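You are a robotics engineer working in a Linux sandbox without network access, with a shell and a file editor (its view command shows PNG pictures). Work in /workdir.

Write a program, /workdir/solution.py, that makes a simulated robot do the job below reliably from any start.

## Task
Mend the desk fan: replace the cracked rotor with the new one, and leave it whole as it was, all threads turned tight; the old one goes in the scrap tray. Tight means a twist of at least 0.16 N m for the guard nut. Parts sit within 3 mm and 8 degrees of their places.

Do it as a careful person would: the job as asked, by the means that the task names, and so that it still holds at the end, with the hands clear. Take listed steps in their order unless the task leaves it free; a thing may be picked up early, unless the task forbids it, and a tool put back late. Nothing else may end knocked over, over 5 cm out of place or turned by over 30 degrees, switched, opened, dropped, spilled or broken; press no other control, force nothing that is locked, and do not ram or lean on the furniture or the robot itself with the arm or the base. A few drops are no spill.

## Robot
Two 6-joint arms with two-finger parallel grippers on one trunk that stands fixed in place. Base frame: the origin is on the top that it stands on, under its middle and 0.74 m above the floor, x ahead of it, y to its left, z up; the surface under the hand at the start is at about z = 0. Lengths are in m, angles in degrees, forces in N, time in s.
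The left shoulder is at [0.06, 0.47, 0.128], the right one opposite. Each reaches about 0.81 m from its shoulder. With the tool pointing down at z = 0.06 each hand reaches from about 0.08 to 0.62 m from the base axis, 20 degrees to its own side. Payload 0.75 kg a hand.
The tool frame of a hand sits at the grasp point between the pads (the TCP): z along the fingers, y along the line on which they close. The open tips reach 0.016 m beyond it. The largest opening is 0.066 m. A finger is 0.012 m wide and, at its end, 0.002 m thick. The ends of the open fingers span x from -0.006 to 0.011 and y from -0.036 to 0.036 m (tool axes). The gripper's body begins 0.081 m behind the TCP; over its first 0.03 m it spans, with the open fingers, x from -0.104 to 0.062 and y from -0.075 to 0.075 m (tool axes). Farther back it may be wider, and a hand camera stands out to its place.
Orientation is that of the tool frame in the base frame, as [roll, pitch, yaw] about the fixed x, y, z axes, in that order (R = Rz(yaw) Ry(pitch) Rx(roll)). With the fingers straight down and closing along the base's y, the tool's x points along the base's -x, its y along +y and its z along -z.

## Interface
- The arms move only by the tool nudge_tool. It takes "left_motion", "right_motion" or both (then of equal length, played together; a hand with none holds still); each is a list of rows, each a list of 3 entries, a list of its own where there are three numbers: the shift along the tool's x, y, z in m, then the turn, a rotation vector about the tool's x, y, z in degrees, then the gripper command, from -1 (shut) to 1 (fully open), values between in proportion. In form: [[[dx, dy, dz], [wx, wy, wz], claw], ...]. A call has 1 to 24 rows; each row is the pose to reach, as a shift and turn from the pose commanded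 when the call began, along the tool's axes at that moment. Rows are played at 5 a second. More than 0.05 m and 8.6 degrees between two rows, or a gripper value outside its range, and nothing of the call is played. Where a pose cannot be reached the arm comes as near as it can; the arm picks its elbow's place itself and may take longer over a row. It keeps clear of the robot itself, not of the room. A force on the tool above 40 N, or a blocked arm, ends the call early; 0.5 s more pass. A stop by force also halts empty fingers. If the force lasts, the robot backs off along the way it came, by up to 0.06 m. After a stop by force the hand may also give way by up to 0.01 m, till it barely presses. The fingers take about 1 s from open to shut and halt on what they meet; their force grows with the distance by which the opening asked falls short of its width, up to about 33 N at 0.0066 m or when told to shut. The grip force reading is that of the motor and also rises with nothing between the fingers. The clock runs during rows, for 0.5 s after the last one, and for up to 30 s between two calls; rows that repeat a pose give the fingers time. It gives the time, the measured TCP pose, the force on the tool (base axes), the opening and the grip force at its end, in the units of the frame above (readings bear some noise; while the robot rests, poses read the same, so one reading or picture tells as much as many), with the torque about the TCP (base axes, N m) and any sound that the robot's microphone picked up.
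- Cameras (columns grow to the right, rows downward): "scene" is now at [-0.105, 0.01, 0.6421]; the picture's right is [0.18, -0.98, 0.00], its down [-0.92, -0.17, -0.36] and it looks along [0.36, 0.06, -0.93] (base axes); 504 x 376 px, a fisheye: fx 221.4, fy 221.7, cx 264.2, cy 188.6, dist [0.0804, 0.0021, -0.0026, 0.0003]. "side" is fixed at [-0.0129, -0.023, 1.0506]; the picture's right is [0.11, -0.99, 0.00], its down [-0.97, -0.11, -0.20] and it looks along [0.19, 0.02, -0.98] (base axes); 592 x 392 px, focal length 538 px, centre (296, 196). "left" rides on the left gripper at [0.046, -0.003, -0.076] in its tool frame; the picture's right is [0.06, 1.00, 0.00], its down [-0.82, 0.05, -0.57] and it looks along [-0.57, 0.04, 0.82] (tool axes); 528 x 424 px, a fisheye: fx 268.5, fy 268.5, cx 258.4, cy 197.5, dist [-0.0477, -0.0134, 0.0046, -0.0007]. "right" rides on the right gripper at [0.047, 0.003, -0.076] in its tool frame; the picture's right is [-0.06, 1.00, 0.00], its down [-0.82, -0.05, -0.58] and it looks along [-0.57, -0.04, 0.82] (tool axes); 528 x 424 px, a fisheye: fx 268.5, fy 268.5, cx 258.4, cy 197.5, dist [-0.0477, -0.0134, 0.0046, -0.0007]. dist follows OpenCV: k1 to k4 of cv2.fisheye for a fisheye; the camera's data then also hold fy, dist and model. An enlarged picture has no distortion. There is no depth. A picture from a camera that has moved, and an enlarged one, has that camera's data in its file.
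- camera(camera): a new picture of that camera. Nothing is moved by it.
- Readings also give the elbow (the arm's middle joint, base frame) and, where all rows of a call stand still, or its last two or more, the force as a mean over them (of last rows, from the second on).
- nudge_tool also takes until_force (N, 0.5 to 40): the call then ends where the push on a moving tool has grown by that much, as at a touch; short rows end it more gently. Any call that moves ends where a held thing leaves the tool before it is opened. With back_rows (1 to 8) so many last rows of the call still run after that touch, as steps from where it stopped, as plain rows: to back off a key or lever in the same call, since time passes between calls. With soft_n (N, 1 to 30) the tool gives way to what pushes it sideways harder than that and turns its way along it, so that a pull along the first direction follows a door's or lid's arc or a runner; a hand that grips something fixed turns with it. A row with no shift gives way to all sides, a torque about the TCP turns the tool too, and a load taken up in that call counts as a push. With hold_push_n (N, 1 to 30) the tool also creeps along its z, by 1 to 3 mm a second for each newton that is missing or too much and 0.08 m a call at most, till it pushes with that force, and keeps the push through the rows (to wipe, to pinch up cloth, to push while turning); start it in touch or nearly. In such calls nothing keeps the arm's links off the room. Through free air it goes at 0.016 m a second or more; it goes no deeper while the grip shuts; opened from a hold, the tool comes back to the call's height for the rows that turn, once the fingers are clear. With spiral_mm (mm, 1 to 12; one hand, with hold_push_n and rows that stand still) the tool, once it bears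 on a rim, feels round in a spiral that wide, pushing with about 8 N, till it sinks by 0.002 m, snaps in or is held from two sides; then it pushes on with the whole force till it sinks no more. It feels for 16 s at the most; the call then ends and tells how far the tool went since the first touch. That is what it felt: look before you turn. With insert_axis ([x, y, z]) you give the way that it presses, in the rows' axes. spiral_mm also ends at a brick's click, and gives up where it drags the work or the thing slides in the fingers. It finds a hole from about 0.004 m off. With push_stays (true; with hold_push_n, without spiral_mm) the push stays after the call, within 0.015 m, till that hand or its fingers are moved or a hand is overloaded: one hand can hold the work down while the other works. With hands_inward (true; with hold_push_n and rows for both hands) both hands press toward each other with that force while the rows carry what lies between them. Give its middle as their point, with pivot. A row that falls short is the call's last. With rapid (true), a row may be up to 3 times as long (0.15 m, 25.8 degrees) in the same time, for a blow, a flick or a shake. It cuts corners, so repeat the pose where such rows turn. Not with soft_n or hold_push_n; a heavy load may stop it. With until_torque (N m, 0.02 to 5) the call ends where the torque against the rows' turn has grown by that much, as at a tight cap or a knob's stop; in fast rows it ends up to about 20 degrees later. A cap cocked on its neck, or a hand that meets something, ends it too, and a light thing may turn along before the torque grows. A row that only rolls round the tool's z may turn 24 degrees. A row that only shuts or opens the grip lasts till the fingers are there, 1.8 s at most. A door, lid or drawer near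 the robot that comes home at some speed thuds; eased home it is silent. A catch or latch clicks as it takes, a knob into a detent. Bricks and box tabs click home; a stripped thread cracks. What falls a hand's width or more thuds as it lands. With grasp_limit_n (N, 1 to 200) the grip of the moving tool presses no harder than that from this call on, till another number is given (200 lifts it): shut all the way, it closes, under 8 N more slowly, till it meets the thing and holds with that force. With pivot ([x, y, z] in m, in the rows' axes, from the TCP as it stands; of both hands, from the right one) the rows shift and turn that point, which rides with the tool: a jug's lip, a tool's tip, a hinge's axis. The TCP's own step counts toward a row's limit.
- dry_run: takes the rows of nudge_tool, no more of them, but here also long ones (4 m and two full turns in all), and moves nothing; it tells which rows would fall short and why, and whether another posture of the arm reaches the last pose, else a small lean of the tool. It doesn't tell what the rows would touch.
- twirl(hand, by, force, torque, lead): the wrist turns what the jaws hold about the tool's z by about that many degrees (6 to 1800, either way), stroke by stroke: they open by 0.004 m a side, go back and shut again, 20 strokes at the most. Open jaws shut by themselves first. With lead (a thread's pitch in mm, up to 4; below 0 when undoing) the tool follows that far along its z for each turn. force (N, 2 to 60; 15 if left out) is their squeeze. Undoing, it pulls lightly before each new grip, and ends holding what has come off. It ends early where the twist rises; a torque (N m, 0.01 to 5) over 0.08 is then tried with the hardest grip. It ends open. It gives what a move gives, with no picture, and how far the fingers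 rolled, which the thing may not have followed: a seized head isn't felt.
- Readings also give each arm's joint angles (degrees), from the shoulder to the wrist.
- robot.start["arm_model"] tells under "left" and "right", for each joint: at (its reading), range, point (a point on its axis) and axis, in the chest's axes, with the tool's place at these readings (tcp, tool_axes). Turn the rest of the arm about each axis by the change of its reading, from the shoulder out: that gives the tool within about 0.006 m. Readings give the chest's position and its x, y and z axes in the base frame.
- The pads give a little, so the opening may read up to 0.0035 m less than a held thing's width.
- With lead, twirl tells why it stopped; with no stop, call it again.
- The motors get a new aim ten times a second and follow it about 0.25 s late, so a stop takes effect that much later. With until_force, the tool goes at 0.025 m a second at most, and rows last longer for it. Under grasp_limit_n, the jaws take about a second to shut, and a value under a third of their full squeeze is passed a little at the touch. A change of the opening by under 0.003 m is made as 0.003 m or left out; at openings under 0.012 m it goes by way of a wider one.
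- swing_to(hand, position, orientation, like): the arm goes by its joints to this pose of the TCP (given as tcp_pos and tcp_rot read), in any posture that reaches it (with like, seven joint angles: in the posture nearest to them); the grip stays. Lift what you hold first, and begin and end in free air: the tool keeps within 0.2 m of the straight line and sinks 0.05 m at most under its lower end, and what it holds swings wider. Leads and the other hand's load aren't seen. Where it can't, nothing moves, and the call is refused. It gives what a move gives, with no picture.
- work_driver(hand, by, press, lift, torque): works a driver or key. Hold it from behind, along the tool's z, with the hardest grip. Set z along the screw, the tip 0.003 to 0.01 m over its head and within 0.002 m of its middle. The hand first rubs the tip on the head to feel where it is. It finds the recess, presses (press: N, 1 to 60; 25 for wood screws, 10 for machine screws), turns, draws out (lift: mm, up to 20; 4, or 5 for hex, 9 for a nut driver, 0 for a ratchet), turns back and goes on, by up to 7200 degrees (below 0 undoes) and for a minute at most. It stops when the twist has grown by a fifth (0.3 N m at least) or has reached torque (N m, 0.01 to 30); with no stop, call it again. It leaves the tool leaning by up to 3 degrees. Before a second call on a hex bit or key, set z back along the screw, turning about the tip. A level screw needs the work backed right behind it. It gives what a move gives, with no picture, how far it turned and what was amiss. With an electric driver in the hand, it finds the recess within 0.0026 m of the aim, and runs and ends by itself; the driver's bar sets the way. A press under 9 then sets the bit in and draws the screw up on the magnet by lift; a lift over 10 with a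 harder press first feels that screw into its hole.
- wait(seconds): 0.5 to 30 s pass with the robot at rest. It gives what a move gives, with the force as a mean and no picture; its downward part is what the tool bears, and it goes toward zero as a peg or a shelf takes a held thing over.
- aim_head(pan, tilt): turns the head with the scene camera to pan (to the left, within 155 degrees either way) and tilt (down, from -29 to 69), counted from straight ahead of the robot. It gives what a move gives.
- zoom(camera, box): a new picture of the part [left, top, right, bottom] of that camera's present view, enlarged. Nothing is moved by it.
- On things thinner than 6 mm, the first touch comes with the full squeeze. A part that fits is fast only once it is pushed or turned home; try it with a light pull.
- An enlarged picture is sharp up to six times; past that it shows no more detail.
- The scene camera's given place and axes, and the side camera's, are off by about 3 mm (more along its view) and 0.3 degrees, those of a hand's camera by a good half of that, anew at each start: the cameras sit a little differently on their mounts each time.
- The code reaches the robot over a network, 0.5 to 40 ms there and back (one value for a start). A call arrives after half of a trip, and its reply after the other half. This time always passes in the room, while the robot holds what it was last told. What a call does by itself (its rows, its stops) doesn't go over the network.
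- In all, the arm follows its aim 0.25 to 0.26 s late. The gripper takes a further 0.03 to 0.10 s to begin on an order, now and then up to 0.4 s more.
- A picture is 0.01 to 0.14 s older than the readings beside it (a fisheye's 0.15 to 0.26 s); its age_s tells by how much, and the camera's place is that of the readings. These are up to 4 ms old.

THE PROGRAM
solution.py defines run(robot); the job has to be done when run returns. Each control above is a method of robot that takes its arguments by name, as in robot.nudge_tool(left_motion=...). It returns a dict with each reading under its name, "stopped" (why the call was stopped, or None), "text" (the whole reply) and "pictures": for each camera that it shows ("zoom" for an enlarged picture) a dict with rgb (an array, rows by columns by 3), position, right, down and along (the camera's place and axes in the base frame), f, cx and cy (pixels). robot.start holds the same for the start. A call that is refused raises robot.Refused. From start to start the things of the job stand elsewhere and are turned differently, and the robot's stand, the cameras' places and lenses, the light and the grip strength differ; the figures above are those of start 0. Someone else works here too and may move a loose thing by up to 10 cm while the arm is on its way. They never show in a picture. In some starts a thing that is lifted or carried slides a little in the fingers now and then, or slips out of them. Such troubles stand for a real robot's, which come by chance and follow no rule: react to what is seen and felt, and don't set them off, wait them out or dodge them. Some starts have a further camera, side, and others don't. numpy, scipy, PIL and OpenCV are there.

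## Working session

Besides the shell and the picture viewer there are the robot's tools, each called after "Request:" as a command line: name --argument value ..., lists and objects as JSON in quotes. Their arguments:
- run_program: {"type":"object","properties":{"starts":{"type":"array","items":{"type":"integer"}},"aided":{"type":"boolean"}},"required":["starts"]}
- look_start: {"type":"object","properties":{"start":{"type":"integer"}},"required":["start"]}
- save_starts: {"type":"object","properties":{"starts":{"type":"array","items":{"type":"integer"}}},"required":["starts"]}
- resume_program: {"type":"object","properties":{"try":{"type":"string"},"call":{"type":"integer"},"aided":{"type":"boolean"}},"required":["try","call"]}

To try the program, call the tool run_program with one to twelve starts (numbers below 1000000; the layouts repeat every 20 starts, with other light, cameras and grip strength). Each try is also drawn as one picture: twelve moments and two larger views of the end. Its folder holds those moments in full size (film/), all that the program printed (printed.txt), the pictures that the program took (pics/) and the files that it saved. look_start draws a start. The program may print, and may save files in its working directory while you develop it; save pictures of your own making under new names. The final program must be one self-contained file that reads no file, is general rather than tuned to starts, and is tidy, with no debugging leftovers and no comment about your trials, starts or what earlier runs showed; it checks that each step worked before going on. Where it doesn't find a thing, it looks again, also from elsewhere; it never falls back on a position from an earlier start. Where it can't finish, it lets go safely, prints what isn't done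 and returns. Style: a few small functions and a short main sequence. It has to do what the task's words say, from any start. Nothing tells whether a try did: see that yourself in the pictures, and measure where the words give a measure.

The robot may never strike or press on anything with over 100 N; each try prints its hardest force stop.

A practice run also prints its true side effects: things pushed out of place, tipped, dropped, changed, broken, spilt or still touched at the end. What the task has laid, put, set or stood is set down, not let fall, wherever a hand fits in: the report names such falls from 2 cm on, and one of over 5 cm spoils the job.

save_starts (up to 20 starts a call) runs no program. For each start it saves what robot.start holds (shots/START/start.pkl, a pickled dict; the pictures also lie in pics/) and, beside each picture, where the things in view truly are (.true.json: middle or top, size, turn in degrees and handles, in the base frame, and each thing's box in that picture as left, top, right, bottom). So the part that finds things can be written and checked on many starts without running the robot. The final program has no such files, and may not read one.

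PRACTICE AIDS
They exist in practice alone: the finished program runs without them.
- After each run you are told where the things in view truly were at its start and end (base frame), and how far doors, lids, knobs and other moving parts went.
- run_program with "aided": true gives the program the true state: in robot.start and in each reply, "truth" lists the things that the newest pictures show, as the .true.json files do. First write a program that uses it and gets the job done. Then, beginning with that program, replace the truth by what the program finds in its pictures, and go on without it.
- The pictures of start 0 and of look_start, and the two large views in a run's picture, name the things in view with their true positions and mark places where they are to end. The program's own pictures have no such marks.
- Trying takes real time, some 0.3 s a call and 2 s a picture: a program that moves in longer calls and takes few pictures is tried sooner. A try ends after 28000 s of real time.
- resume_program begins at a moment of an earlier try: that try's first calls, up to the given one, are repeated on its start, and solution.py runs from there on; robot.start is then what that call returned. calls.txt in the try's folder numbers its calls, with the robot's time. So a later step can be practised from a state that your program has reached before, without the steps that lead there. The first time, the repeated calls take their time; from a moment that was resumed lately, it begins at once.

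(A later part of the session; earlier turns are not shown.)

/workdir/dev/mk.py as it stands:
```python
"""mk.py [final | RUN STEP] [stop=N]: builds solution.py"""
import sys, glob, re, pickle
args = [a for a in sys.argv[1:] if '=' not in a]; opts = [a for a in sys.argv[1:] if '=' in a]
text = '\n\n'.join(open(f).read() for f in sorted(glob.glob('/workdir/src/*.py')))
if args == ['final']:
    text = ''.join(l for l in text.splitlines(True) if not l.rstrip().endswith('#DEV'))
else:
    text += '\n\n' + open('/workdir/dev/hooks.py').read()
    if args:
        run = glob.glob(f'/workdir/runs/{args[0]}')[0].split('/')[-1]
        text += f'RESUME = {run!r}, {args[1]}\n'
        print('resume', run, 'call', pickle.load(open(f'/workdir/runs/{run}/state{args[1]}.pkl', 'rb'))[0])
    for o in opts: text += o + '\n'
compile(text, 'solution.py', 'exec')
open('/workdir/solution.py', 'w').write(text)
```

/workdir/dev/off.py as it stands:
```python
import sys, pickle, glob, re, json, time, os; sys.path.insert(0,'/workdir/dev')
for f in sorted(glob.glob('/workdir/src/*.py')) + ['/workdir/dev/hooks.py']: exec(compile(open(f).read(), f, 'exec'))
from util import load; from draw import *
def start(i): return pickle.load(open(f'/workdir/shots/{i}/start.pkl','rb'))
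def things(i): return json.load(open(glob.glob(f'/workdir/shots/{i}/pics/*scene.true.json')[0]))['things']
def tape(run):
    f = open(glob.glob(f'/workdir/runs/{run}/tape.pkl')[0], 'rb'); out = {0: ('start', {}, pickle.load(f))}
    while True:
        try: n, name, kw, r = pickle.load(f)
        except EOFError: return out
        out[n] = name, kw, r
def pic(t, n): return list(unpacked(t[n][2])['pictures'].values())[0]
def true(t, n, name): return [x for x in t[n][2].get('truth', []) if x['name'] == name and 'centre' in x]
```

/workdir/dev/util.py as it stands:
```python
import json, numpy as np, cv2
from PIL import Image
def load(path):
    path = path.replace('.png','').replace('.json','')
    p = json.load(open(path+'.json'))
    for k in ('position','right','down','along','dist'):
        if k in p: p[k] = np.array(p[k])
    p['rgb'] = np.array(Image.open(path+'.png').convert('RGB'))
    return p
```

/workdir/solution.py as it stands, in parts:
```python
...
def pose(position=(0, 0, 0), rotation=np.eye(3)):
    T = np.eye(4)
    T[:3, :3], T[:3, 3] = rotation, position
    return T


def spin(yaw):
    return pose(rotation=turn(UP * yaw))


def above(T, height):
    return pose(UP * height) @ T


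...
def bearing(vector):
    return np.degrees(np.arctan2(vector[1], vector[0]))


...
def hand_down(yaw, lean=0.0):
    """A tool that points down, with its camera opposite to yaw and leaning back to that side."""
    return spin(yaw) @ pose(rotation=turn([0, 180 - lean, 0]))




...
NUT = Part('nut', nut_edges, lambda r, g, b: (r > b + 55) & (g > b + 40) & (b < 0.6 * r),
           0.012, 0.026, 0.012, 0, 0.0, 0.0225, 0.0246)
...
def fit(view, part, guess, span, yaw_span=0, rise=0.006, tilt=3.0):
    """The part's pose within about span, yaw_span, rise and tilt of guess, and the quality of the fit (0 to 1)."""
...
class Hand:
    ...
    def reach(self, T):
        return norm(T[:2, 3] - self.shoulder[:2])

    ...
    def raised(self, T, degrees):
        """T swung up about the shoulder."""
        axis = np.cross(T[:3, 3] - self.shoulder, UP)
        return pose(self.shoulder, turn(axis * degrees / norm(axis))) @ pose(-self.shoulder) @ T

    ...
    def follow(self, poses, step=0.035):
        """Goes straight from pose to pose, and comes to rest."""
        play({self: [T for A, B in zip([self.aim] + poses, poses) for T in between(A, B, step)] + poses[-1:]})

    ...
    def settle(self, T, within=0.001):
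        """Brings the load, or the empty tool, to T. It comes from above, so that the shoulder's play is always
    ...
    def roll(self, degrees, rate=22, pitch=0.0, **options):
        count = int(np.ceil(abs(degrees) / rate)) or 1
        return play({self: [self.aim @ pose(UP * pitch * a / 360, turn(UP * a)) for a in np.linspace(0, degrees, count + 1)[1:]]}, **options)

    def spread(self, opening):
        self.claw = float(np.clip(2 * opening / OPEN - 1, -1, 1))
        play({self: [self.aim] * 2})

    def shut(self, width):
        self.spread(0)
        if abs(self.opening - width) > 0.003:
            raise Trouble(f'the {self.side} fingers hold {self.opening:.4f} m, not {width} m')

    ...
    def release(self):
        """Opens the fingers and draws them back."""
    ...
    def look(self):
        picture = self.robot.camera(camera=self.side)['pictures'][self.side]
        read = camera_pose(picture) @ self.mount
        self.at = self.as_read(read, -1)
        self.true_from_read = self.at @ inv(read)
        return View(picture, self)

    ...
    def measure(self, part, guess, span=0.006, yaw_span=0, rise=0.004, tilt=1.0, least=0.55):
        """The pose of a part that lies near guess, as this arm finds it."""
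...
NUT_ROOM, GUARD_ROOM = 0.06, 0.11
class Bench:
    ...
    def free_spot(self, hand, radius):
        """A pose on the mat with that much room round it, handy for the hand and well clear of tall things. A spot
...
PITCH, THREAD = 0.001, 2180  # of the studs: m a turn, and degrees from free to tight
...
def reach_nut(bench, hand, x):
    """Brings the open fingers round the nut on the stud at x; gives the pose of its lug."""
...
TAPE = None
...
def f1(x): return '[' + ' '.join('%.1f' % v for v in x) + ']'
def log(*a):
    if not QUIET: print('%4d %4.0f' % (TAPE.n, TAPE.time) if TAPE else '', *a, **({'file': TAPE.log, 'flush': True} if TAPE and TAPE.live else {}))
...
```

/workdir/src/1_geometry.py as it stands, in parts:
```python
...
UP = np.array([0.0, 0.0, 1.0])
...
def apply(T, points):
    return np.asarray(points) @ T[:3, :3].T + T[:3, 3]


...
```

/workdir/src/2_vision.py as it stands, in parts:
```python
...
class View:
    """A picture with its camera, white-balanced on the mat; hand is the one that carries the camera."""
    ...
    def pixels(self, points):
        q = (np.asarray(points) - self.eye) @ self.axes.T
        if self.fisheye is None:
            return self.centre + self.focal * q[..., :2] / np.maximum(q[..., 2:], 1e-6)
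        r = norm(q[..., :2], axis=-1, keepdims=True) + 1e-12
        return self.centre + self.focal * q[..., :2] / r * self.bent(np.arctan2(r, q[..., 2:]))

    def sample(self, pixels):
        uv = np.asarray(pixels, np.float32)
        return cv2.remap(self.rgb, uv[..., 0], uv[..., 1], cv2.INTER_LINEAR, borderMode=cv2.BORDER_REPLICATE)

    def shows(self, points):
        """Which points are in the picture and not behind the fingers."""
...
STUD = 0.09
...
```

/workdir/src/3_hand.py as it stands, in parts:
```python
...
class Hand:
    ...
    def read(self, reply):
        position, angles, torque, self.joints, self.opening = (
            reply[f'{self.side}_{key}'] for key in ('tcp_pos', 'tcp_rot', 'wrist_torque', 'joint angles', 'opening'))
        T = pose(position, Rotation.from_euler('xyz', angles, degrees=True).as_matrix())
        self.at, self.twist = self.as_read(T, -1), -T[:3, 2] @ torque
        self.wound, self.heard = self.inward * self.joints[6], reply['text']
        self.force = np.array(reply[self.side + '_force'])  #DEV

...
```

View /tmp/m.png

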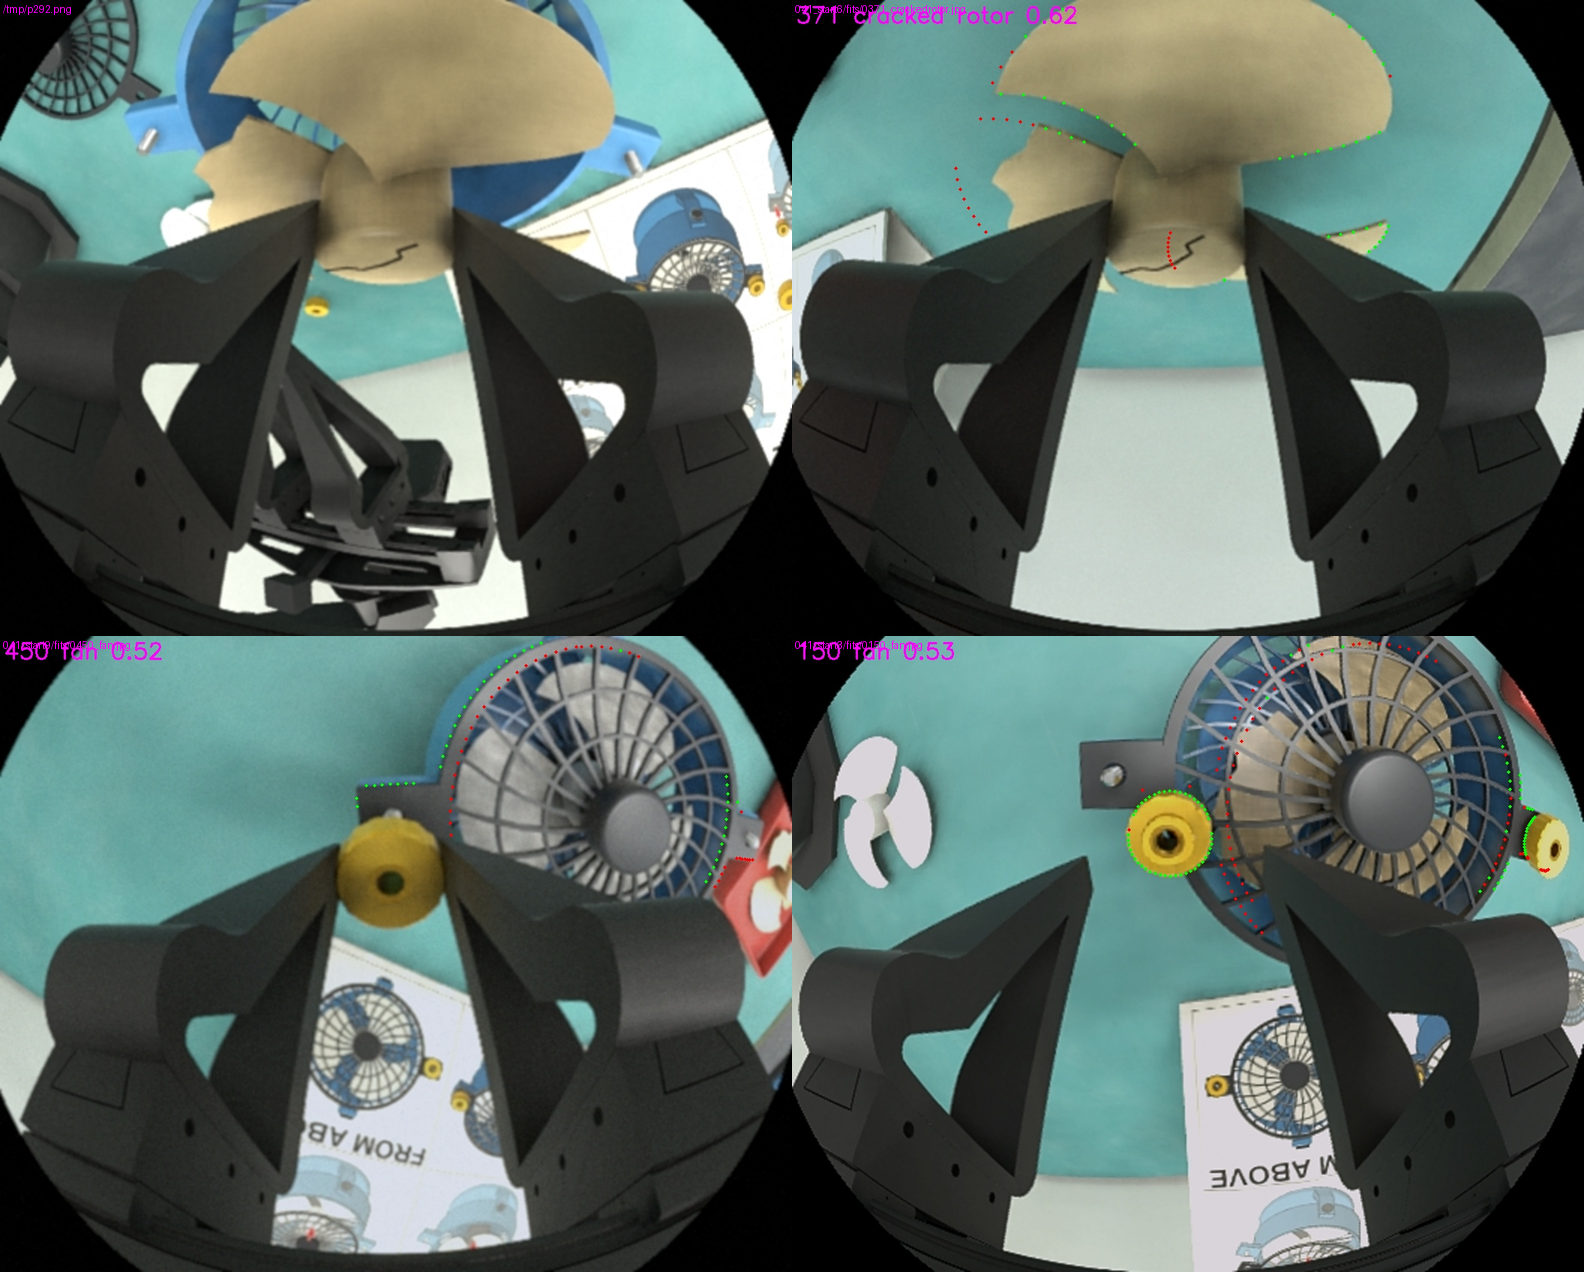

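```bash
cd /workdir; cat > dev/e_flow.py <<'EOF'
exec(open('/workdir/dev/off.py').read())
P=pickle.load(open('/tmp/pairs.pkl','rb'))
def mk(d):
    v=View.__new__(View); vars(v).update(d); return v
ims=[]
for run,n,a,b,Ta,Tb,qa,qb,guess,tr in P:
    a,b=mk(a),mk(b)
    stuck=not tr.split("('d nut'")[0].strip(' ,').endswith(' 0)')
    if qa<.4: continue
    lug=Ta
    # which x: fan centre direction
    x=STUD if (n<100 or (n>400 and [m for r,m,*_ in P if r==run and m>400][0]==n)) else -STUD
    g=np.stack(np.meshgrid(np.arange(-.05,.05,.002),np.arange(-.05,.05,.002),[0.]),-1).reshape(-1,3)
    r=norm(g,axis=1); c=norm(g+[x,0,0],axis=1)
    res=[]
    ga,gb=(cv2.cvtColor(np.clip(v.rgb,0,255).astype(np.uint8),cv2.COLOR_RGB2GRAY) for v in (a,b))
    for R in (.035,.045):
        pts=apply(lug,g[(r<R)&(r>.02)&(c<.076)])
        ok=a.shows(pts)&b.shows(pts)&(norm(a.pixels(pts)-a.pixels(a.tool[:3,3]-UP*.012),axis=1)>45)
        pts=pts[ok]; ua,ub=a.pixels(pts),b.pixels(pts)
        fl=cv2.DISOpticalFlow_create(cv2.DISOPTICAL_FLOW_PRESET_MEDIUM).calc(ga,gb,None)
        f=fl[ua[:,1].astype(int),ua[:,0].astype(int)]
        d=ub-ua
        res+= [len(pts),np.median(norm(d,axis=1)),np.median(norm(f,axis=1)),np.median((f*d).sum(1)/(d*d).sum(1))]
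        res+= [np.corrcoef(a.sample(ua[None])[0].ravel(),b.sample(ua[None])[0].ravel())[0,1]]
    print(run,n,'STUCK' if stuck else 'free ',np.round(res,2))
    if len(ims)<8 and (stuck or 'start10' in run):
        ims.append(np.dstack([ga,gb,gb]))
cv2.imwrite('/tmp/m.png',np.vstack([np.hstack(ims[:4]),np.hstack(ims[4:])]))
EOF
python3 dev/e_flow.py | sort -k3,3
```

```text
040_start0 428 STUCK [188.     4.89   6.46  -0.7    0.62 383.     4.83   6.16  -0.64   0.74]
040_start0 523 STUCK [179.     7.83   5.3    0.1    0.66 368.     7.98   5.78   0.23   0.59]
040_start1 517 STUCK [188.     3.84   5.38   0.03   0.72 383.     4.09   6.53   0.41   0.75]
040_start1 633 STUCK [119.    12.94   5.42   0.37   0.44 248.    13.13   6.77   0.45   0.19]
040_start19 464 STUCK [153.     6.49   5.09  -0.18   0.74 310.     6.67   4.36  -0.07   0.75]
040_start19 561 STUCK [190.     4.99   6.11  -0.62   0.64 385.     5.06   6.03  -0.36   0.72]
040_start2 516 STUCK [188.     8.06   6.8   -0.25   0.69 383.     7.73   5.53  -0.37   0.79]
040_start2 629 STUCK [129.    16.43   6.6    0.33   0.29 271.    16.86   8.85   0.48   0.3 ]
041_start6 604 STUCK [188.     3.41   4.19   0.11   0.67 383.     4.32   4.29   0.58   0.71]
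041_start6 739 STUCK [ 86.    19.66   5.45   0.28   0.71 184.    20.17   5.94   0.29   0.5 ]
041_start7 499 STUCK [188.     8.36   5.06  -0.33   0.6  383.     8.65   5.17  -0.29   0.77]
041_start7 607 STUCK [190.     7.3    5.23   0.45   0.64 385.     7.64   6.22   0.64   0.53]
041_start8 469 STUCK [188.     4.92   6.4   -0.51   0.62 383.     4.9    6.45  -0.43   0.63]
041_start8 582 STUCK [190.     5.16   6.32   0.45   0.66 385.     5.69   7.37   0.69   0.64]
040_start0 151 free  [190.     4.68   3.95   0.4    0.61 385.     4.73   5.19   0.2    0.54]
040_start0 64 free  [188.     6.35   9.4    1.3    0.5  383.     6.96  10.48   1.33   0.43]
040_start1 154 free  [172.     8.12   5.94   0.72   0.5  350.     8.87   6.75   0.73   0.45]
040_start1 64 free  [188.     5.69   8.25   1.25   0.54 383.     5.68   8.76   1.33   0.53]
040_start19 154 free  [159.     7.57   6.6    0.86   0.61 329.     8.09   7.11   0.93   0.55]
040_start19 67 free  [ 95.    12.59  13.32   1.09   0.16 202.    13.35  14.48   1.12   0.43]
040_start2 158 free  [183.    10.14   8.07   0.82   0.5  377.    10.78   8.39   0.77   0.5 ]
040_start2 65 free  [188.     6.03  15.44   2.06   0.28 383.     6.54  17.18   2.25   0.3 ]
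041_start10 85 free  [152.    10.54  16.61   1.41   0.47 316.    10.96  17.75   1.54   0.28]
041_start11 177 free  [154.     7.49  10.59   1.34   0.35 316.     7.81  12.63   1.61   0.45]
041_start11 78 free  [ 88.    17.32  18.84   1.07   0.12 191.    18.17  20.57   1.12   0.39]
041_start3 78 free  [156.     9.37  12.84   1.35   0.43 324.     9.73  14.99   1.56   0.32]
041_start4 180 free  [190.    10.63  11.57   1.09   0.41 385.    10.26  12.05   1.17   0.37]
041_start4 80 free  [121.     9.31  16.61   1.7    0.15 250.     9.81  19.8    1.91   0.2 ]
041_start6 181 free  [149.     8.77   4.9    0.4    0.37 305.     9.26   5.51   0.37   0.5 ]
041_start6 77 free  [188.     5.59   6.67   0.93   0.6  383.     5.54   7.74   1.16   0.63]
041_start7 189 free  [190.     6.94   7.4    0.79   0.48 385.     6.79   9.28   0.63   0.39]
041_start7 82 free  [177.    13.23  17.42   1.28   0.08 361.    13.72  19.61   1.36   0.17]
041_start8 178 free  [190.     5.14   4.32   0.35   0.64 385.     5.17   6.64   0.28   0.54]
041_start8 80 free  [188.     7.95   8.24   1.01   0.51 383.     8.26   9.31   1.1    0.47]
041_start9 182 free  [190.     7.57   9.54   1.1    0.48 385.     7.47  10.55   1.34   0.39]
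041_start9 82 free  [ 99.     9.52  15.04   1.53   0.28 211.     9.91  16.57   1.68   0.41]
```

View /tmp/m.png

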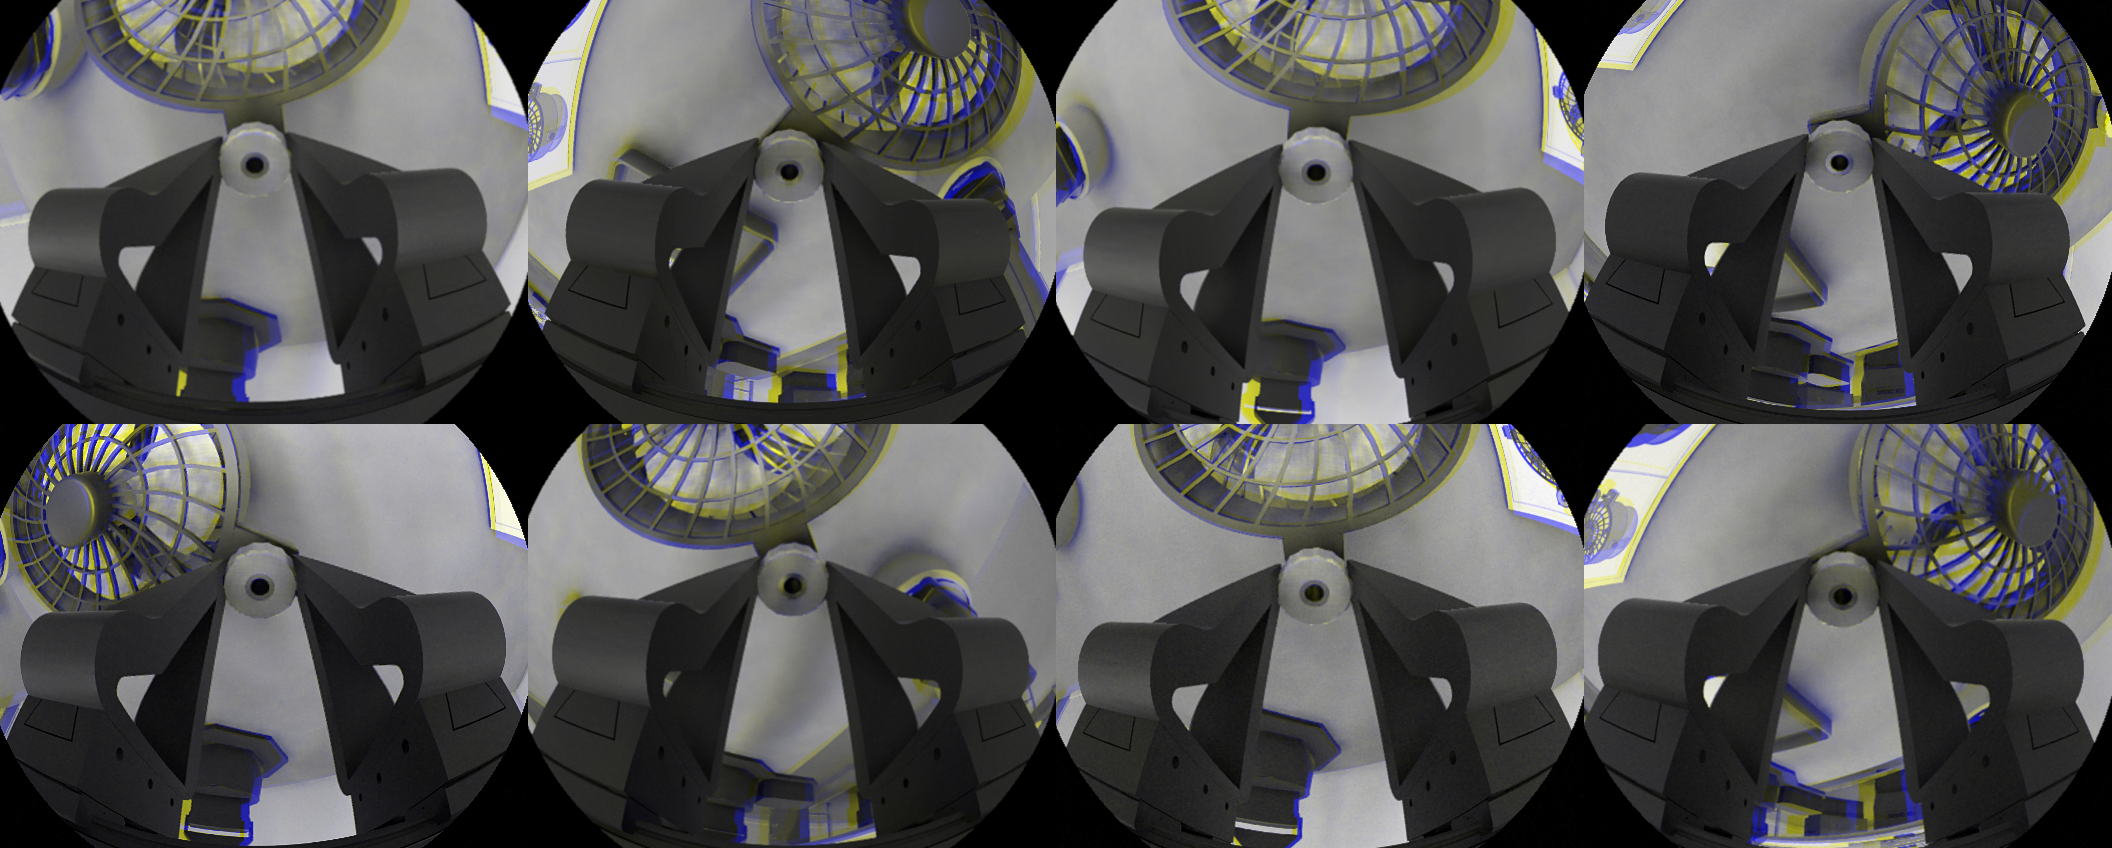

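```bash
cd /workdir; cat > /tmp/a.py <<'EOF'
exec(open('/workdir/dev/off.py').read())
for run,a,b in (('041_start3',76,121),('041_start10',84,135)):
    t=tape(run)
    for n in range(a,b):
        r=t[n][2]; f=true(t,n,'desk fan'); u=[x for x in true(t,n,'guard nut') if x['centre'][1]<f[0]['centre'][1]] if f else []
        if 'right_joint angles' in r and f and not 86<n<103: print(n,t[n][0],r['right_joint angles'][6],r['right_tcp_pos'],r['right_opening'],r['right_wrist_torque'],[(x['centre'],x['yaw'],x['tilt']) for x in f+u])
EOF
python3 /tmp/a.py
```

```text
76 nudge_tool -169.1 [0.2198, -0.1111, 0.1253] 0.0246 [-0.34, 0.24, 0.01] [([0.202, -0.034, 0.053], -76.0, 0), ([0.224, -0.121, 0.113], 94.0, 1)]
77 nudge_tool -169.0 [0.2197, -0.1111, 0.1364] 0.0246 [-0.29, 0.05, -0.02] [([0.202, -0.034, 0.053], -76.0, 0), ([0.224, -0.121, 0.124], 94.0, 2)]
80 nudge_tool -168.8 [0.2198, -0.1116, 0.125] 0.0246 [0.56, 0.15, -0.01] [([0.201, -0.034, 0.053], -76.0, 0), ([0.224, -0.121, 0.113], 94.0, 0)]
81 nudge_tool -168.7 [0.2198, -0.1116, 0.1249] 0.0246 [0.25, 0.23, 0.03] [([0.201, -0.034, 0.053], -76.0, 0), ([0.224, -0.121, 0.112], 94.0, 0)]
82 nudge_tool -168.7 [0.2198, -0.1116, 0.1249] 0.0246 [0.29, 0.18, 0.0] [([0.201, -0.034, 0.053], -76.0, 0), ([0.224, -0.121, 0.112], 94.0, 0)]
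83 nudge_tool -168.7 [0.2198, -0.1115, 0.1249] 0.0246 [0.36, 0.16, 0.02] [([0.202, -0.034, 0.053], -76.0, 0), ([0.224, -0.121, 0.112], 94.0, 0)]
84 nudge_tool -168.7 [0.2198, -0.1115, 0.1249] 0.0246 [0.33, 0.11, 0.0] [([0.202, -0.034, 0.053], -76.0, 0), ([0.224, -0.121, 0.112], 94.0, 0)]
85 nudge_tool -168.7 [0.2198, -0.1115, 0.1249] 0.0246 [0.25, 0.12, -0.04] [([0.202, -0.034, 0.053], -76.0, 0), ([0.224, -0.121, 0.112], 94.0, 0)]
86 nudge_tool -168.7 [0.2198, -0.1115, 0.1249] 0.0246 [0.26, 0.13, -0.04] [([0.202, -0.034, 0.053], -76.0, 0), ([0.224, -0.121, 0.112], 94.0, 0)]
103 nudge_tool 49.9 [0.2335, -0.1161, 0.2917] 0.0447 [-0.37, 0.08, 0.04] [([0.202, -0.034, 0.053], -76.0, 0), ([0.224, -0.121, 0.113], 94.0, 0)]
104 nudge_tool 51.1 [0.2301, -0.1184, 0.1747] 0.0447 [-0.41, 0.12, 0.04] [([0.202, -0.034, 0.053], -76.0, 0), ([0.224, -0.121, 0.113], 94.0, 0)]
106 nudge_tool 54.9 [0.2185, -0.1086, 0.1564] 0.0447 [0.12, -0.06, -0.02] [([0.202, -0.034, 0.053], -76.0, 0), ([0.224, -0.121, 0.113], 94.0, 0)]
108 nudge_tool 55.3 [0.2178, -0.1107, 0.1304] 0.0447 [-0.07, 0.11, 0.01] [([0.202, -0.034, 0.053], -76.0, 0), ([0.224, -0.121, 0.113], 94.0, 0)]
109 nudge_tool 55.3 [0.218, -0.1109, 0.1275] 0.0377 [0.38, -0.12, -0.01] [([0.202, -0.034, 0.053], -76.0, 0), ([0.224, -0.121, 0.113], 94.0, 0)]
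110 nudge_tool 55.4 [0.2173, -0.1106, 0.1326] 0.0377 [0.11, -0.18, 0.02] [([0.202, -0.034, 0.053], -76.0, 0), ([0.224, -0.121, 0.113], 94.0, 0)]
111 nudge_tool 167.3 [0.2175, -0.1111, 0.1338] 0.0377 [-0.42, 0.04, 0.01] [([0.202, -0.034, 0.053], -76.0, 0), ([0.224, -0.121, 0.113], 94.0, 0)]
113 nudge_tool 167.4 [0.2197, -0.1104, 0.1266] 0.0377 [-0.25, -0.02, 0.02] [([0.202, -0.034, 0.053], -76.0, 0), ([0.224, -0.121, 0.113], 94.0, 0)]
114 nudge_tool 167.4 [0.2199, -0.1105, 0.1262] 0.0241 [0.39, -0.15, 0.03] [([0.201, -0.034, 0.053], -76.0, 0), ([0.224, -0.121, 0.112], 94.0, 0)]
115 nudge_tool -166.7 [0.2242, -0.1127, 0.1247] 0.0246 [-0.01, -0.11, -0.43] [([0.261, -0.034, 0.06], -107.0, 7), ([0.228, -0.124, 0.111], 64.0, 7)]
117 nudge_tool -167.4 [0.2241, -0.1126, 0.1248] 0.0246 [-0.18, -0.01, -0.37] [([0.26, -0.034, 0.06], -106.0, 7), ([0.228, -0.124, 0.111], 64.0, 7)]
118 nudge_tool -168.6 [0.2208, -0.1121, 0.136] 0.0246 [0.16, -0.12, 0.01] [([0.254, -0.04, 0.053], -111.0, 0), ([0.225, -0.123, 0.122], 64.0, 2)]
84 nudge_tool -169.3 [0.3353, -0.0214, 0.1367] 0.0244 [0.0, 0.1, 0.05] [([0.329, 0.068, 0.053], -87.0, 0), ([0.334, -0.021, 0.126], 67.0, 0)]
103 swing_to -169.4 [0.3344, -0.0231, 0.1683] 0.0382 [0.36, -0.14, -0.01] [([0.328, 0.068, 0.053], -87.0, 0), ([0.334, -0.022, 0.112], 65.0, 0)]
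104 nudge_tool -73.0 [0.4014, -0.255, 0.317] 0.0382 [-0.07, 0.01, -0.04] [([0.328, 0.068, 0.053], -87.0, 0), ([0.334, -0.022, 0.112], 65.0, 0)]
105 nudge_tool 0.8 [0.357, -0.4047, 0.3214] 0.0382 [-0.17, 0.36, 0.03] [([0.328, 0.068, 0.053], -87.0, 0), ([0.334, -0.022, 0.112], 65.0, 0)]
106 swing_to 0.8 [0.3571, -0.4053, 0.3216] 0.0382 [-0.15, 0.37, -0.02] [([0.328, 0.068, 0.053], -87.0, 0), ([0.334, -0.022, 0.112], 65.0, 0)]
107 aim_head 0.8 [0.357, -0.4054, 0.3216] 0.0382 [-0.16, 0.36, -0.03] [([0.328, 0.068, 0.053], -87.0, 0), ([0.334, -0.022, 0.112], 65.0, 0)]
110 aim_head 0.7 [0.3572, -0.4062, 0.3218] 0.0382 [-0.11, 0.02, -0.06] [([0.328, 0.068, 0.053], -87.0, 0), ([0.334, -0.022, 0.112], 65.0, 0)]
112 nudge_tool 0.7 [0.3573, -0.4057, 0.3217] 0.0442 [-0.16, 0.38, -0.04] [([0.328, 0.068, 0.053], -87.0, 0), ([0.334, -0.022, 0.112], 65.0, 0)]
113 nudge_tool 55.5 [0.3343, -0.0222, 0.2722] 0.0442 [0.24, -0.22, 0.05] [([0.328, 0.068, 0.053], -87.0, 0), ([0.334, -0.022, 0.112], 65.0, 0)]
114 nudge_tool 55.5 [0.3332, -0.023, 0.1809] 0.0442 [0.31, -0.22, 0.05] [([0.328, 0.068, 0.053], -87.0, 0), ([0.334, -0.022, 0.112], 65.0, 0)]
116 nudge_tool 55.0 [0.3321, -0.0198, 0.1526] 0.0442 [0.36, -0.15, 0.03] [([0.328, 0.068, 0.053], -87.0, 0), ([0.334, -0.022, 0.112], 65.0, 0)]
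118 nudge_tool 54.7 [0.3343, -0.0213, 0.1349] 0.0442 [-0.37, 0.18, -0.05] [([0.328, 0.068, 0.053], -87.0, 0), ([0.334, -0.022, 0.112], 65.0, 0)]
119 nudge_tool 54.9 [0.3338, -0.0221, 0.131] 0.0442 [0.06, -0.02, -0.02] [([0.328, 0.068, 0.053], -87.0, 0), ([0.334, -0.022, 0.112], 65.0, 0)]
120 nudge_tool 54.9 [0.3335, -0.0217, 0.1289] 0.0372 [-0.39, 0.19, -0.05] [([0.328, 0.068, 0.053], -87.0, 0), ([0.334, -0.022, 0.112], 65.0, 0)]
121 nudge_tool 54.9 [0.334, -0.0216, 0.1317] 0.0372 [0.14, 0.0, 0.02] [([0.328, 0.068, 0.053], -87.0, 0), ([0.334, -0.022, 0.112], 65.0, 0)]
122 nudge_tool 167.2 [0.3342, -0.022, 0.1331] 0.0372 [-0.27, 0.2, 0.01] [([0.328, 0.068, 0.053], -87.0, 0), ([0.334, -0.022, 0.112], 65.0, 0)]
124 nudge_tool 167.2 [0.3349, -0.0211, 0.1267] 0.0372 [-0.32, 0.19, -0.02] [([0.328, 0.068, 0.053], -87.0, 0), ([0.334, -0.022, 0.112], 65.0, 0)]
125 nudge_tool 167.2 [0.3351, -0.0206, 0.1209] 0.0372 [0.2, -0.15, 0.03] [([0.328, 0.068, 0.053], -87.0, 0), ([0.334, -0.022, 0.112], 65.0, 0)]
126 nudge_tool 167.2 [0.3349, -0.0209, 0.1238] 0.0372 [0.36, -0.22, 0.0] [([0.328, 0.068, 0.053], -87.0, 0), ([0.334, -0.022, 0.112], 65.0, 0)]
127 nudge_tool 167.2 [0.3353, -0.0208, 0.1237] 0.0244 [-0.16, 0.34, 0.0] [([0.328, 0.068, 0.053], -87.0, 0), ([0.333, -0.022, 0.112], 65.0, 0)]
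128 nudge_tool -167.7 [0.3418, -0.0244, 0.1231] 0.0216 [-0.3, 0.19, -0.16] [([0.425, -0.014, 0.055], -169.0, 2), ([0.334, -0.031, 0.112], -15.0, 2)]
130 nudge_tool -168.5 [0.3415, -0.0233, 0.1232] 0.0212 [0.54, -0.06, -0.03] [([0.424, -0.015, 0.055], -170.0, 2), ([0.334, -0.03, 0.112], -16.0, 2)]
131 nudge_tool -168.6 [0.3384, -0.0215, 0.1285] 0.0206 [0.04, -0.13, -0.03] [([0.421, -0.017, 0.053], -172.0, 0), ([0.33, -0.029, 0.117], -16.0, 0)]
132 nudge_tool -168.7 [0.3359, -0.0201, 0.1356] 0.0206 [0.03, 0.1, -0.02] [([0.421, -0.017, 0.053], -172.0, 0), ([0.327, -0.027, 0.124], -16.0, 1)]
```

```bash
cd /workdir; cp -r src bak/src041; cat > dev/x_roll.py <<'EOF'
def remove_nut(bench, x):
    hand = bench.right if x > 0 else bench.left
    bench.free_spot(hand, NUT_ROOM)
    lug = reach_nut(bench, hand, x)
    hand.spread(NUT.width + 0.02)
    nut = hand.at[:3, 3] - UP * NUT.grip
    hand.follow([hand.raised(hand.aim, 1.5)])
    for a in (160, 120, 80, 40, 0, -40, -80, -120, -160, -80, 0, 80, 142):
        hand.roll(a - hand.wound)
        T = hand.measure(NUT, pose(nut) @ spin(bearing(hand.at[:, 0])), 0.008)
        log('ROLL', a, 'x axis %.0f' % bearing(hand.at[:, 0]), 'nut', f1(T[:3, 3] * 1000), 'hand', f1(hand.at[:3, 3] * 1000), 'tilt', f1(hand.at[:2, 2] * 57.3), hand.joints)
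    for k in range(2):
        hand.spread(NUT.width + 0.013)
        hand.follow([hand.raised(hand.aim, 2.5)])
        hand.roll(142 - hand.wound)
        T = hand.measure(NUT, pose(nut) @ spin(bearing(hand.at[:, 0])), 0.008)
        hand.settle(above(T, NUT.grip) @ hand_down(180), 0.0012)
        hand.shut(NUT.width)
        for i in range(8):
            v = hand.look()
            T, q = fit(v, NUT, pose(hand.at[:3, 3] - UP * NUT.grip), 0.004)
            log('GRIP', hand.wound, 'in hand', f1((inv(hand.at) @ T)[:3, 3] * 1000), 'hand', f1(hand.at[:3, 3] * 1000), 'tilt', f1(hand.at[:2, 2] * 57.3), hand.force, '%.2f' % hand.twist, [(t['centre'], t['yaw'], t['tilt']) for t in TAPE.truth if 'centre' in t and 'goal' not in t['name'] and (t['name'] == 'desk fan' or t['name'] == 'guard nut' and norm(np.array(t['centre']) - hand.at[:3, 3]) < .05)])
            if i < 7: hand.roll(-40.7, 22, PITCH)
    raise SystemExit
STEPS = tuple((n, remove_nut, *d) if i < 2 else (n, f, *d) for i, (n, f, *d) in enumerate(STEPS))
EOF
python3 dev/mk.py 041_start4 1; cat dev/x_roll.py >> solution.py; head -3 runs/041_start7/log.txt; head -3 runs/041_start4/log.txt; grep -h 'camera error' runs/04[01]*/log.txt | paste - - 
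```

```text
resume 041_start4 call 105
   0    0 left camera error [-0.1 1.9 3.3] q 0.95
   0    0 right camera error [0.2 0.6 0.5] q 0.79
   4   12 ==== step 0 taking the right nut off
   0    0 left camera error [-2.1 0.8 0.6] q 0.89
   0    0 right camera error [-0.1 -0.4 -0.3] q 0.97
   4   11 ==== step 0 taking the right nut off
   0    0 left camera error [2.4 -1.3 -2.0] q 0.92	   0    0 right camera error [-0.5 1.3 -3.2] q 0.84
   0    0 left camera error [-0.4 1.3 -1.4] q 0.98	   0    0 right camera error [1.5 -0.7 1.1] q 0.84
   0    0 left camera error [-0.1 -1.0 0.8] q 0.94	   0    0 right camera error [-2.8 -0.5 -0.6] q 1.00
   0    0 left camera error [-0.8 0.5 1.7] q 0.90	   0    0 right camera error [-0.9 0.0 0.1] q 0.98
   0    0 left camera error [-1.4 1.0 -0.3] q 0.85	   0    0 right camera error [0.9 0.7 0.7] q 0.95
   0    0 left camera error [2.3 0.3 -2.4] q 0.98	   0    0 right camera error [1.7 -0.2 -0.7] q 0.87
   0    0 left camera error [1.5 0.5 -0.1] q 0.97	   0    0 right camera error [1.5 1.3 -0.6] q 0.97
   0    0 left camera error [-2.1 0.8 0.6] q 0.89	   0    0 right camera error [-0.1 -0.4 -0.3] q 0.97
   0    0 left camera error [-1.6 1.9 0.6] q 0.97	   0    0 right camera error [-0.4 -0.6 0.9] q 1.00
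   0    0 left camera error [-0.1 1.9 3.3] q 0.95	   0    0 right camera error [0.2 0.6 0.5] q 0.79
   0    0 left camera error [-1.4 1.0 1.4] q 1.00	   0    0 right camera error [-2.6 1.4 -2.1] q 0.87
   0    0 left camera error [1.5 0.9 1.0] q 0.97	   0    0 right camera error [0.0 -0.6 -1.1] q 0.95
```

Request:
resume_program --try "041_start4" --call 105 --aided true

```text
start 4: the program ran to its end; ended at 229 s after 83 calls; force stops 0; side effects: df nut is still touched; picture: runs/042_start4/film.png
truly, at the start (base frame, m): desk fan middle [0.343, -0.041, 0.053], turned -76.0 degrees; fan guard middle [0.343, -0.041, 0.104], turned -76.0 degrees; new rotor middle [0.203, -0.321, 0.014], turned -124.0 degrees; guard nut middle [0.322, 0.046, 0.106], turned -76.0 degrees; guard nut middle [0.364, -0.129, 0.106], turned -76.0 degrees; cracked rotor middle [0.342, -0.043, 0.078], turned -76.0 degrees; scrap tray top [0.194, 0.219, 0.004], turned -109.0 degrees; scrap tray middle [0.194, 0.219, 0.015], turned -109.0 degrees; leaflet middle [0.587, -0.12, 0.133], turned -93.0 degrees
truly, at the end (base frame, m): desk fan middle [0.353, -0.044, 0.053], turned -73.0 degrees; fan guard middle [0.353, -0.043, 0.104], turned -73.0 degrees; new rotor middle [0.203, -0.321, 0.014], turned -124.0 degrees; guard nut middle [0.327, 0.043, 0.108], turned 124.0 degrees; guard nut middle [0.337, -0.362, 0.008], turned -114.0 degrees; cracked rotor middle [0.352, -0.046, 0.078], turned -73.0 degrees; scrap tray top [0.194, 0.219, 0.004], turned -109.0 degrees; scrap tray middle [0.194, 0.219, 0.015], turned -109.0 degrees; leaflet middle [0.587, -0.12, 0.133], turned -93.0 degrees
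```

```bash
cd /workdir; grep 'ROLL\|GRIP\|settle' runs/042_start4/log.txt | cut -c1-220
```

```text
 115  178   settle 1 [-0.9 -1.2 1.1 -0.4 -0.3 -0.0] bias [-0.6 -0.9 4.8 -0.3 -0.2 -0.0]
 117  180   settle 1 [1.1 -0.7 -0.8 0.0 0.1 -0.1] bias [0.1 -1.3 4.2 -0.3 -0.1 -0.1]
 121  185 ROLL 160 x axis -38 nut [323.9 39.9 99.7] hand [319.7 42.0 123.9] tilt [-0.4 -0.0] [58.4, 29.5, 0.0, 67.4, 0.7, 82.6, -159.5]
 123  186 ROLL 120 x axis 0 nut [324.6 41.4 99.8] hand [320.5 41.9 124.0] tilt [-0.2 -0.1] [58.4, 29.5, 0.0, 67.4, 0.6, 82.6, -121.4]
 125  187 ROLL 80 x axis 42 nut [324.7 42.7 99.7] hand [320.7 42.5 124.1] tilt [-0.3 0.1] [58.4, 29.5, 0.0, 67.3, 0.6, 82.7, -79.9]
 127  188 ROLL 40 x axis 82 nut [324.3 44.3 100.2] hand [320.6 43.7 124.5] tilt [-0.3 0.2] [58.4, 29.5, 0.0, 67.3, 0.6, 82.9, -39.9]
 129  189 ROLL 0 x axis 122 nut [322.8 44.0 99.9] hand [321.0 42.6 124.5] tilt [-0.1 -0.2] [58.4, 29.5, 0.0, 67.3, 0.6, 82.5, 0.3]
 131  190 ROLL -40 x axis 161 nut [321.4 44.1 99.9] hand [319.9 43.7 124.6] tilt [-0.3 0.0] [58.4, 29.5, 0.0, 67.3, 0.6, 82.7, 39.6]
 133  191 ROLL -80 x axis -158 nut [321.1 42.9 99.7] hand [319.0 43.2 125.0] tilt [-0.5 0.0] [58.4, 29.5, 0.0, 67.3, 0.8, 82.8, 80.2]
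 135  192 ROLL -120 x axis -118 nut [321.3 41.8 99.8] hand [318.9 42.9 125.1] tilt [-0.4 -0.1] [58.4, 29.5, 0.0, 67.2, 0.7, 82.8, 119.8]
 137  193 ROLL -160 x axis -78 nut [322.2 41.1 99.5] hand [319.2 42.4 125.9] tilt [-0.4 -0.0] [58.4, 29.5, 0.0, 67.1, 0.7, 83.0, 160.3]
 139  194 ROLL -80 x axis -157 nut [321.1 42.4 100.2] hand [320.0 43.0 126.9] tilt [-0.3 -0.2] [58.3, 29.5, 0.0, 67.0, 0.8, 82.9, 81.0]
 141  196 ROLL 0 x axis 122 nut [322.6 44.1 100.2] hand [321.0 43.2 127.2] tilt [-0.3 -0.0] [58.4, 29.5, 0.0, 66.9, 0.7, 83.2, -0.1]
 143  197 ROLL 80 x axis 41 nut [324.7 42.5 100.2] hand [321.9 41.8 127.6] tilt [-0.1 -0.3] [58.4, 29.4, 0.0, 66.8, 0.6, 82.9, -80.2]
 145  198 ROLL 142 x axis -20 nut [324.6 40.2 99.8] hand [321.3 41.2 127.2] tilt [-0.1 -0.4] [58.4, 29.4, 0.0, 66.9, 0.6, 82.8, -141.6]
 151  206   settle 2 [0.8 0.4 0.2 -0.2 -0.1 0.1] bias [1.8 -2.0 5.7 -0.7 -0.4 0.0]
 153  207 GRIP 142.1 in hand [-2.3 0.1 22.8] hand [325.4 39.4 122.4] tilt [-0.0 0.2] [-4.1  9.5  1.9] -0.02 [([0.341, -0.043, 0.053], -79.0, 0), ([0.323, 0.045, 0.107], -79.0, 0)]
 155  208 GRIP 102.1 in hand [-2.9 0.3 22.9] hand [327.7 41.9 122.5] tilt [-0.0 0.6] [-5.8 16.2  0.4] -0.05 [([0.342, -0.044, 0.053], -79.0, 0), ([0.325, 0.045, 0.107], -40.0, 0)]
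 157  209 GRIP 61.9 in hand [-3.0 0.4 22.7] hand [328.7 43.6 122.9] tilt [-0.0 0.7] [1.6 2.5 9.4] -0.10 [([0.342, -0.045, 0.053], -81.0, 0), ([0.327, 0.044, 0.107], 0.0, 0)]
 159  210 GRIP 21.0 in hand [-3.1 0.1 22.6] hand [327.2 43.6 122.8] tilt [-0.3 0.7] [-4.1 10.2  5.2] -0.07 [([0.342, -0.046, 0.053], -81.0, 0), ([0.329, 0.043, 0.107], 41.0, 0)]
 161  211 GRIP -19.9 in hand [-2.9 0.0 22.3] hand [325.3 42.0 122.8] tilt [-0.4 0.5] [-5.3 12.8  0.2] -0.04 [([0.343, -0.047, 0.053], -82.0, 0), ([0.33, 0.042, 0.107], 82.0, 0)]
 163  212 GRIP -60.5 in hand [-3.0 -0.0 22.9] hand [323.7 39.6 122.9] tilt [-0.2 0.1] [-3.5  4.9  4. ] -0.07 [([0.343, -0.047, 0.053], -82.0, 0), ([0.33, 0.042, 0.107], 122.0, 0)]
 165  213 GRIP -101.7 in hand [-2.9 0.1 22.8] hand [323.0 37.6 122.9] tilt [-0.2 -0.0] [-3.8  7.4  0.5] -0.07 [([0.344, -0.045, 0.053], -80.0, 0), ([0.328, 0.043, 0.107], 163.0, 0)]
 167  214 GRIP -142.0 in hand [-3.0 0.2 22.9] hand [323.3 36.8 123.1] tilt [-0.2 -0.1] [-2.   3.6  1.5] -0.07 [([0.346, -0.043, 0.053], -77.0, 0), ([0.326, 0.045, 0.107], -156.0, 0)]
 172  221   settle 1 [-0.7 0.6 -0.7 0.2 0.1 0.1] bias [1.3 -1.5 5.2 -0.6 -0.3 0.1]
 174  222 GRIP 141.4 in hand [-2.9 -0.0 22.9] hand [328.2 38.5 123.5] tilt [0.3 -0.0] [-2.1  5.2  3.1] -0.04 [([0.346, -0.043, 0.053], -77.0, 0), ([0.326, 0.044, 0.107], -160.0, 0)]
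 176  223 GRIP 101.7 in hand [-3.0 0.1 22.9] hand [329.3 41.4 123.4] tilt [0.0 0.4] [-8.3 17.4  0. ] -0.06 [([0.346, -0.043, 0.053], -77.0, 0), ([0.326, 0.044, 0.107], -120.0, 0)]
 178  224 GRIP 60.6 in hand [-3.1 0.1 22.8] hand [329.6 42.2 123.6] tilt [0.0 0.5] [ 1.9 -1.4 12.9] -0.12 [([0.348, -0.046, 0.053], -78.0, 0), ([0.328, 0.042, 0.107], -79.0, 0)]
 180  226 GRIP 20.0 in hand [-3.0 -0.2 22.7] hand [328.6 42.4 123.8] tilt [-0.2 0.4] [-7.9 17.9  1.1] -0.05 [([0.348, -0.047, 0.053], -78.0, 0), ([0.33, 0.041, 0.108], -38.0, 0)]
 182  226 GRIP -20.7 in hand [-3.0 -0.2 22.7] hand [325.8 41.0 123.8] tilt [-0.3 0.4] [-8.3 13.9 -0.1] -0.06 [([0.349, -0.047, 0.053], -78.0, 0), ([0.33, 0.041, 0.108], 2.0, 0)]
 184  228 GRIP -61.3 in hand [-3.0 -0.1 22.9] hand [324.4 38.6 123.8] tilt [-0.2 -0.1] [ 1.2 -4.6  9.3] -0.06 [([0.349, -0.047, 0.053], -78.0, 0), ([0.33, 0.041, 0.108], 42.0, 0)]
 186  228 GRIP -102.2 in hand [-3.1 0.0 23.1] hand [323.6 36.4 124.0] tilt [-0.2 -0.4] [-1.8  3.2  1.7] -0.02 [([0.351, -0.046, 0.053], -76.0, 0), ([0.329, 0.042, 0.108], 83.0, 0)]
 188  230 GRIP -142.7 in hand [-3.2 0.0 23.1] hand [324.4 35.3 124.0] tilt [-0.1 -0.6] [ 1.6 -4.4  6.6] -0.06 [([0.353, -0.044, 0.053], -73.0, 0), ([0.327, 0.043, 0.108], 124.0, 0)]
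```

```bash
cd /workdir; cat > dev/x_roll.py <<'EOF'
def remove_nut(bench, x):
    hand = bench.right if x > 0 else bench.left
    bench.free_spot(hand, NUT_ROOM)
    lug = reach_nut(bench, hand, x)
    hand.spread(NUT.width + 0.02)
    nut = hand.at[:3, 3] - UP * NUT.grip
    hand.follow([hand.raised(hand.aim, 1.5)])
    A, b = [], []
    for a in (142, 70, 0, -70, -142, -38):
        hand.roll(a - hand.wound)
        T = hand.measure(NUT, pose(nut) @ spin(bearing(hand.at[:, 0])), 0.008)
        A.append(np.c_[np.eye(2), hand.at[:2, :2]]); b.append(T[:2, 3] * 1000)
    s = np.linalg.lstsq(np.vstack(A), np.hstack(b), rcond=None)[0]
    s2 = np.linalg.lstsq(np.vstack([A[0], A[-1]]), np.hstack([b[0], b[-1]]), rcond=None)[0]
    log('AXIS', hand.side, f1(s[2:]), 'two', f1(s2[2:]), 'res', f1(np.vstack(A) @ s - np.hstack(b)), 'cam', f1(hand.camera_error * 1000), 'reach %.2f' % hand.reach(hand.at))
    hand.release()
    if x < 0: raise SystemExit
STEPS = tuple((n, remove_nut, *d) if i < 2 else (n, f, *d) for i, (n, f, *d) in enumerate(STEPS))
EOF
python3 dev/mk.py; cat dev/x_roll.py >> solution.py
```

```text
(no output)
```

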